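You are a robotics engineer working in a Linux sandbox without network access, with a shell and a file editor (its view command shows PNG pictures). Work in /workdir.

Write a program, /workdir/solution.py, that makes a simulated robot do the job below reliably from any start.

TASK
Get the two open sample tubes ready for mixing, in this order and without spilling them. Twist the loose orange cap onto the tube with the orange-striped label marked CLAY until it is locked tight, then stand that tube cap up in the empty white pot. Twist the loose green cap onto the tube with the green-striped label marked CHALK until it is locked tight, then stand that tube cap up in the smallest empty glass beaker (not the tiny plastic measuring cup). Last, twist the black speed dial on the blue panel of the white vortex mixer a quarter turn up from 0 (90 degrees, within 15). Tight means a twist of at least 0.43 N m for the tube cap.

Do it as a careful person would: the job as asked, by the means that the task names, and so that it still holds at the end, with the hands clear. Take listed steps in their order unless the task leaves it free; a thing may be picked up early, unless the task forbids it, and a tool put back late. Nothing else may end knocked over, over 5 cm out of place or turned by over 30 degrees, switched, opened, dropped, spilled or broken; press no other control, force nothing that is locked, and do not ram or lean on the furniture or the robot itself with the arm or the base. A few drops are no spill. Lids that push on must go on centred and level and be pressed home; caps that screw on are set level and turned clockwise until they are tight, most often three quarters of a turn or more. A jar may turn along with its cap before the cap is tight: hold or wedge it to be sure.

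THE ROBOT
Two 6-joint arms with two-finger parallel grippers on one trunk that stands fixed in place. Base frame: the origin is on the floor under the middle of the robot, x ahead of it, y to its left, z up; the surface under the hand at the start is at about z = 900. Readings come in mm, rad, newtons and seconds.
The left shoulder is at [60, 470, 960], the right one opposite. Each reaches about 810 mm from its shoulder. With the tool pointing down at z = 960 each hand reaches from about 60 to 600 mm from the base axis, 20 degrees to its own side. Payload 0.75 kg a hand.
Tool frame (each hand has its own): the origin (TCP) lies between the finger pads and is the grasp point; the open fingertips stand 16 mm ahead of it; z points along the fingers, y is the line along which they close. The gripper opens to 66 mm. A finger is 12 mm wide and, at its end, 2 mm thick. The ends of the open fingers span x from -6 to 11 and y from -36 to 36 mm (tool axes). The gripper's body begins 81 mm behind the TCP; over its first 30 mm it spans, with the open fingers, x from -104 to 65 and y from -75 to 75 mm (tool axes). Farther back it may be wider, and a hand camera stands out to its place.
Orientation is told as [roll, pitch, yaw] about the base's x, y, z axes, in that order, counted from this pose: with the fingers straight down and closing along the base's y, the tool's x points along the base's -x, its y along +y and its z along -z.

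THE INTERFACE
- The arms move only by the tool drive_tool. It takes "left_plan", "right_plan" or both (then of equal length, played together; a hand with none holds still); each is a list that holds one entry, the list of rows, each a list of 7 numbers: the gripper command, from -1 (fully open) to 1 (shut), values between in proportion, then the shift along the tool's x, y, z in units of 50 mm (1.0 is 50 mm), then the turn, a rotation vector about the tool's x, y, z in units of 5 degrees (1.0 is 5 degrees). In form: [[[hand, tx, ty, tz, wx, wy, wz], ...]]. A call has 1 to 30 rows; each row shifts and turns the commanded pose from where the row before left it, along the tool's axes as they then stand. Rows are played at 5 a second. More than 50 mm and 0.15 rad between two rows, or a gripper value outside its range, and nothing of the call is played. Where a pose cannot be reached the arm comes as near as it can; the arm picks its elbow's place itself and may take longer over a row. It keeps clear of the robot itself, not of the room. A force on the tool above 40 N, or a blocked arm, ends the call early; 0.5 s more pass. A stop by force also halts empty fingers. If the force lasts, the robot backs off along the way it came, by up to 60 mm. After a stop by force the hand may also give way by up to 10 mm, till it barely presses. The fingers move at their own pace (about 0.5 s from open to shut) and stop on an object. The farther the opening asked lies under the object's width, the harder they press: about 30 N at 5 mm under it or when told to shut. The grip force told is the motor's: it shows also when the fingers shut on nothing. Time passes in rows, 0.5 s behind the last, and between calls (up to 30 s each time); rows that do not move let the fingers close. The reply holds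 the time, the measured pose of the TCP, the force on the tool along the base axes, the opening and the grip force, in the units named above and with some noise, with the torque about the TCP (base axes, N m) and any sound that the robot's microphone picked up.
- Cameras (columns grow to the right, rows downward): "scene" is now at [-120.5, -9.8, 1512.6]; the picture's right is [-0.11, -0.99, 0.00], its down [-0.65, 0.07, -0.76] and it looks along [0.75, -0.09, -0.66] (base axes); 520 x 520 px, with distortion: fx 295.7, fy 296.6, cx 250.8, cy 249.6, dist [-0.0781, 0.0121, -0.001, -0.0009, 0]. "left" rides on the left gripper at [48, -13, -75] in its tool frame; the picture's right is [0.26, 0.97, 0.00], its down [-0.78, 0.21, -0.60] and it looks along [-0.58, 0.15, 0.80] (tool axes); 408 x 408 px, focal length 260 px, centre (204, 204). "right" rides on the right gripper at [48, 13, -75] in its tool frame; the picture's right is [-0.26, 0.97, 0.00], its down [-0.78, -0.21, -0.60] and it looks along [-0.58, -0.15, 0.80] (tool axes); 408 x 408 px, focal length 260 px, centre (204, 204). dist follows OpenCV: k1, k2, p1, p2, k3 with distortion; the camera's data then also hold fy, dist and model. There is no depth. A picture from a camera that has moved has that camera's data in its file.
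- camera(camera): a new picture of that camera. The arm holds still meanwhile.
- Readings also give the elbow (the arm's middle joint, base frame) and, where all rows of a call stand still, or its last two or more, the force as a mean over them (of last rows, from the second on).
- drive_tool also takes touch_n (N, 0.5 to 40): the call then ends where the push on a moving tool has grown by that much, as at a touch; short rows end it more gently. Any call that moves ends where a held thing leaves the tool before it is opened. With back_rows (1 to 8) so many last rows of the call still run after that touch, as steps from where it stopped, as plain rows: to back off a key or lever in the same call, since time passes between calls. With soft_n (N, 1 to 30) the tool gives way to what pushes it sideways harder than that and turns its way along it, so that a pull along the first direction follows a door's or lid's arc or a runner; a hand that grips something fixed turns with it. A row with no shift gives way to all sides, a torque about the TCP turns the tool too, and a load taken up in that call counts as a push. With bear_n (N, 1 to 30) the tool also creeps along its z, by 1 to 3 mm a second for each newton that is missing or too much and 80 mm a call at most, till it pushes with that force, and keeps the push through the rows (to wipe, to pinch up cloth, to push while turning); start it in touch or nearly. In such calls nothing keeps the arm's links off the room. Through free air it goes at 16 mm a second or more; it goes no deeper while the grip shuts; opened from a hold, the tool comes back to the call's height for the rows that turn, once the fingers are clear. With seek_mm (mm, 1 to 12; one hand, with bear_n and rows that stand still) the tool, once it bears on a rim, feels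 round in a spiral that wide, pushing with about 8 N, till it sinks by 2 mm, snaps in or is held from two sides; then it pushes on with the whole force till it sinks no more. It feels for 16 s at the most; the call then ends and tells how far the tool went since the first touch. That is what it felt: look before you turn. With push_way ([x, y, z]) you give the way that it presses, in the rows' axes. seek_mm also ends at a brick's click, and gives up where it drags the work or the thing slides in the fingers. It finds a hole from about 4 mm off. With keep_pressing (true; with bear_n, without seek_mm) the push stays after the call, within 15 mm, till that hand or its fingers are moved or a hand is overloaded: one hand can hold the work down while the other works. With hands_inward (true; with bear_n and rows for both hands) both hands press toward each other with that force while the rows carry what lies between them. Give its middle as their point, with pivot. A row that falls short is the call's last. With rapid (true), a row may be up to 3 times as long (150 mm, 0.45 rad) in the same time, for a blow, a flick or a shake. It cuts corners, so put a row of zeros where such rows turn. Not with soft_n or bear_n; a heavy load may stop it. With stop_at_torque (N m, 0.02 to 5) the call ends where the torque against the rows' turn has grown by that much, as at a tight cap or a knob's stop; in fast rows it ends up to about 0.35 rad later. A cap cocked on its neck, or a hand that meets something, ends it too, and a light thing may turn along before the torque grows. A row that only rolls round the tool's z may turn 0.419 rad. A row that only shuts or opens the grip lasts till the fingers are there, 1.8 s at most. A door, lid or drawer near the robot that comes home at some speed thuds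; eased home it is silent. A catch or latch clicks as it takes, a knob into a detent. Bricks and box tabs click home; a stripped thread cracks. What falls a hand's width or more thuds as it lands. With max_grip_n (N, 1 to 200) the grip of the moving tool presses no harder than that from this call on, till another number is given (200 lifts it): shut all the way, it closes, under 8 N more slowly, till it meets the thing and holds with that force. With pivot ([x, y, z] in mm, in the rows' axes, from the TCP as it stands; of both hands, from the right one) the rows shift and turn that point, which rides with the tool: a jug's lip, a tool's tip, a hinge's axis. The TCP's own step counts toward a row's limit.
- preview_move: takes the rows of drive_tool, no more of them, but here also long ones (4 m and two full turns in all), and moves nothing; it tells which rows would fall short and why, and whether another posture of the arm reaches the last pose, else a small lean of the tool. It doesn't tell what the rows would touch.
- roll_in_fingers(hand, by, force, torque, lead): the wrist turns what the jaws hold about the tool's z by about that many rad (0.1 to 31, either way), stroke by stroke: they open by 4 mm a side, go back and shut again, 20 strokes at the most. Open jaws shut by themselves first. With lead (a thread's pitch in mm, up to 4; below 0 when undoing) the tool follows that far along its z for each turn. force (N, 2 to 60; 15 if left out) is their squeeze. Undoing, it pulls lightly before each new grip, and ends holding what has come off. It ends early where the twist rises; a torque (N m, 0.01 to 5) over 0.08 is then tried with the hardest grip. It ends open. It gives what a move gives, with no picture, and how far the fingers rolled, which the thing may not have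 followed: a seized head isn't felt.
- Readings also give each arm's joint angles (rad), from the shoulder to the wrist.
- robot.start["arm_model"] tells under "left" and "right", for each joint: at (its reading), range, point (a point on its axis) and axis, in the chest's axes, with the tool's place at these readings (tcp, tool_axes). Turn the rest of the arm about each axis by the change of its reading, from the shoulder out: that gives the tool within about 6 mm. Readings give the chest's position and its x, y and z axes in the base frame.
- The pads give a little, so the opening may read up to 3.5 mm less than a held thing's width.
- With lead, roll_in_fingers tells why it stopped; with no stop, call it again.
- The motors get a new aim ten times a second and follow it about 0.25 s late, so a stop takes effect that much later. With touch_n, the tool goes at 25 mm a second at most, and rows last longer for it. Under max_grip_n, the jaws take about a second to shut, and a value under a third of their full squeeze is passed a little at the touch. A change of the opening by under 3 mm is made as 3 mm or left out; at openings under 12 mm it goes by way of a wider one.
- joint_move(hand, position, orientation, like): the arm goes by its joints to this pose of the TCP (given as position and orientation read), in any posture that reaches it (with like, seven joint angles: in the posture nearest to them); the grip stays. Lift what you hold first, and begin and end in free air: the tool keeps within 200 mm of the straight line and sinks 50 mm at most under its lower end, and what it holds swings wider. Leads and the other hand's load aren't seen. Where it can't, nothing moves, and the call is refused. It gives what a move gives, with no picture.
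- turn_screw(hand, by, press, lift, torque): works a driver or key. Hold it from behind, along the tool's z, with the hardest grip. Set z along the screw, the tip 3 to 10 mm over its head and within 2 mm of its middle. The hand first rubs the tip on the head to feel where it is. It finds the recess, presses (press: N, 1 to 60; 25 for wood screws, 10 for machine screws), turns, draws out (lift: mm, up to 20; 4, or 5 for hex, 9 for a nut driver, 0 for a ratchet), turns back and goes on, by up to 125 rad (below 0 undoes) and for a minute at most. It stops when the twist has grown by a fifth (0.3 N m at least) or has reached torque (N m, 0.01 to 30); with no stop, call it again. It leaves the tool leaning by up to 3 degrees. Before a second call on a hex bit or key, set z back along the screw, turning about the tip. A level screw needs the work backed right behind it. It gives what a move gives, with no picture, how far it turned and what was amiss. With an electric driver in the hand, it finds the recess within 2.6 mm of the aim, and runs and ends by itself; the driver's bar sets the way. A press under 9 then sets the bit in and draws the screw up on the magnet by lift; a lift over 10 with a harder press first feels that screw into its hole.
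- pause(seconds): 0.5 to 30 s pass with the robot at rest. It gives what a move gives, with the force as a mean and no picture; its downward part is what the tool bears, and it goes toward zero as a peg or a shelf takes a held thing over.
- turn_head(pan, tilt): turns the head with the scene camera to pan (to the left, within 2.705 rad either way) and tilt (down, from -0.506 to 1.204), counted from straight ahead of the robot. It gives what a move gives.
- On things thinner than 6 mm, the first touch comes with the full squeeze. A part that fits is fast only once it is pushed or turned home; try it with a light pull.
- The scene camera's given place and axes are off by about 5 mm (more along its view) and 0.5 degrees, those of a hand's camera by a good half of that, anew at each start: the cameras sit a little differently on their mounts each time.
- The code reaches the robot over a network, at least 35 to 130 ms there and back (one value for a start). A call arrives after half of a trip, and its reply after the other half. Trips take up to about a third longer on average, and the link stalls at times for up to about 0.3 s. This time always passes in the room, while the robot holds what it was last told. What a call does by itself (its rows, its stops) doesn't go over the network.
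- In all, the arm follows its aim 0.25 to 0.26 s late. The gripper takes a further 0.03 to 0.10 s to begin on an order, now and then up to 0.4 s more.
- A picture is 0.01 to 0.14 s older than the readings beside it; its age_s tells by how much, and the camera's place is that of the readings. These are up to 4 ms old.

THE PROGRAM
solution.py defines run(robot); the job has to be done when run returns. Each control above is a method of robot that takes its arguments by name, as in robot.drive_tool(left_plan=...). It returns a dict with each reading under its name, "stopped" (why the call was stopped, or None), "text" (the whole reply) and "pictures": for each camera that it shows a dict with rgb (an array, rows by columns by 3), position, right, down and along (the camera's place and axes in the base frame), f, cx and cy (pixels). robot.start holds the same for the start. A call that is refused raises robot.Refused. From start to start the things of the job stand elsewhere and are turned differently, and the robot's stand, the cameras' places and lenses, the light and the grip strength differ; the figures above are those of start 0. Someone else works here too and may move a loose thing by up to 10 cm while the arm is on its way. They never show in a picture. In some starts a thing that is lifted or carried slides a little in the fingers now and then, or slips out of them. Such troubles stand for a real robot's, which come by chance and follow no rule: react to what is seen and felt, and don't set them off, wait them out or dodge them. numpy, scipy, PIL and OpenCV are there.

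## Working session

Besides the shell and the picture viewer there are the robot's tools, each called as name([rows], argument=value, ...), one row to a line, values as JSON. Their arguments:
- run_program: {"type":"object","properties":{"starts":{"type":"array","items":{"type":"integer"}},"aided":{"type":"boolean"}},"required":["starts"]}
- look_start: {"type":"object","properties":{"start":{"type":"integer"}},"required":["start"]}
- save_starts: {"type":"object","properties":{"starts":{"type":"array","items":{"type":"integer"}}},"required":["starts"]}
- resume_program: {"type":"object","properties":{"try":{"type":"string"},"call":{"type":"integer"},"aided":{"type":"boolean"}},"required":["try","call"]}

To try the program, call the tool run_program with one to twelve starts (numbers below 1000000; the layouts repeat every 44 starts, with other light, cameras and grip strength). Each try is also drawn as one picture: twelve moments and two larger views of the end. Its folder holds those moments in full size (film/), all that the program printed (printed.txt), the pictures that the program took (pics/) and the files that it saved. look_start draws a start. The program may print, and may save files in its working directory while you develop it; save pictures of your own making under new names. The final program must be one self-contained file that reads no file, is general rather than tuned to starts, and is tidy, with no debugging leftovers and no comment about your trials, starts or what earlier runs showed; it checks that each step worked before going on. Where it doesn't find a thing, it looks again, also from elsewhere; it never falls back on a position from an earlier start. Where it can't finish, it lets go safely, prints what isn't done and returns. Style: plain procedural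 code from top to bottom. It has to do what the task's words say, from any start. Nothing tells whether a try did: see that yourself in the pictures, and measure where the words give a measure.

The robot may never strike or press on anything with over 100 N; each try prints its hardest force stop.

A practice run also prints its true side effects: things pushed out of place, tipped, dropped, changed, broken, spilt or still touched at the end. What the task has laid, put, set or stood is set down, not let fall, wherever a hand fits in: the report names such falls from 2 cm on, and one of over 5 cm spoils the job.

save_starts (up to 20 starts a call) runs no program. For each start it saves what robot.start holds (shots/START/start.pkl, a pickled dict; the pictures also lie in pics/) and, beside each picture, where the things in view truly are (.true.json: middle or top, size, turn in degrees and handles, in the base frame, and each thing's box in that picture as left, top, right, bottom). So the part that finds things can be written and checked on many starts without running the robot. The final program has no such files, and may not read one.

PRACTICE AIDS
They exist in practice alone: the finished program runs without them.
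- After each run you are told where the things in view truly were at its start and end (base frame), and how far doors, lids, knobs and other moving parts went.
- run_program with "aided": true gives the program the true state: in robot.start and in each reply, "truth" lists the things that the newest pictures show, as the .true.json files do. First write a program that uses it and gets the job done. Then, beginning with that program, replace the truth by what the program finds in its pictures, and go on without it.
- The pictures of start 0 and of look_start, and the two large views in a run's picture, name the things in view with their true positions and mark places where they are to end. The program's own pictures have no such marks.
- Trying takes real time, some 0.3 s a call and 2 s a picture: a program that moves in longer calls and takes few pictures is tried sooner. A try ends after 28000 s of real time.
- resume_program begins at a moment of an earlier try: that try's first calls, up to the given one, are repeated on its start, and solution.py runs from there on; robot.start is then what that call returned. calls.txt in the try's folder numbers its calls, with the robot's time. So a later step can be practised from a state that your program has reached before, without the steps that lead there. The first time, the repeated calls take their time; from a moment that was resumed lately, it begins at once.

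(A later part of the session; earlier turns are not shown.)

View /tmp/ends052.png

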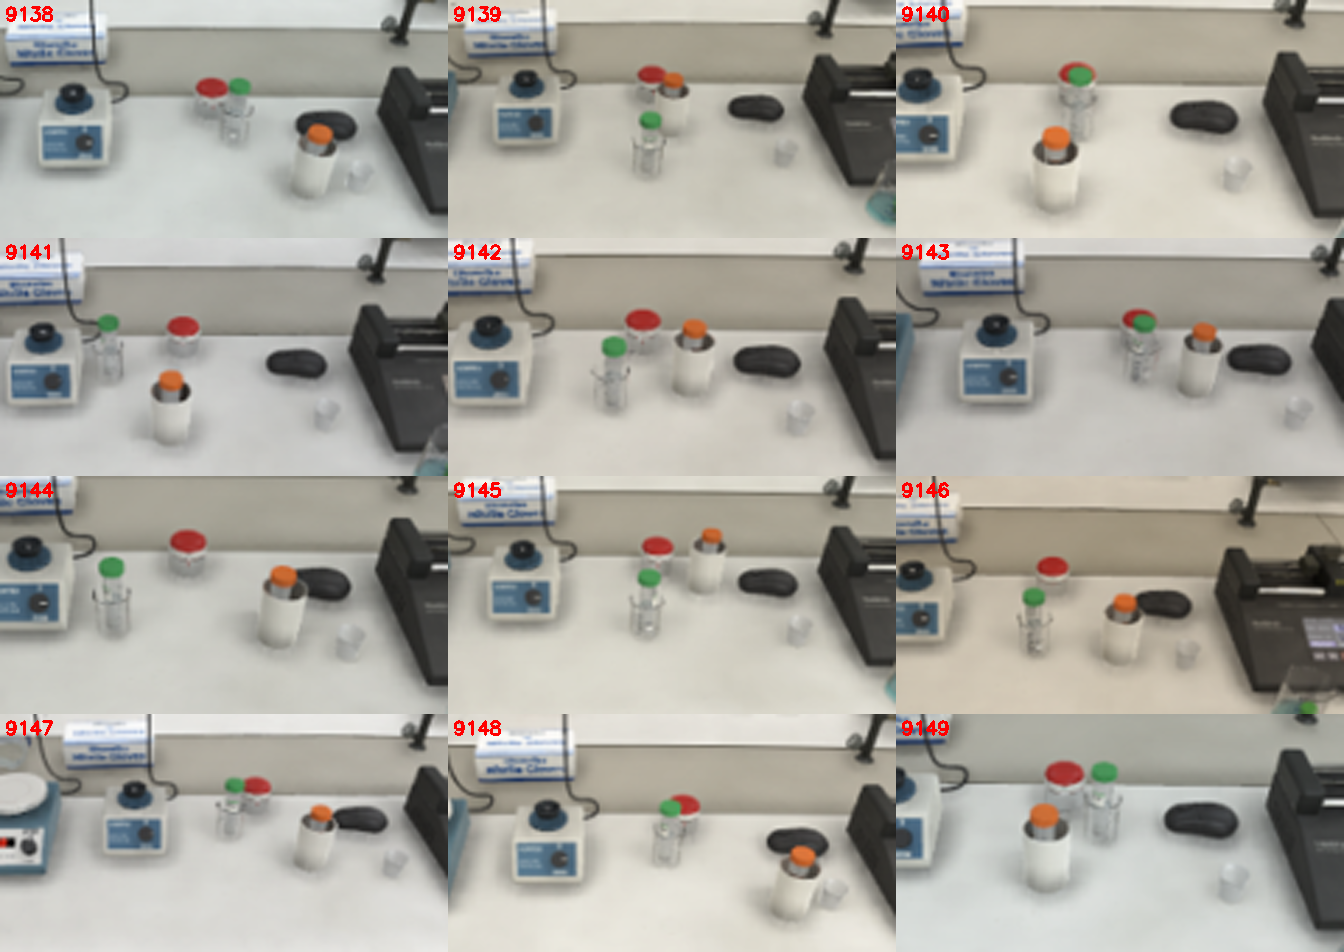

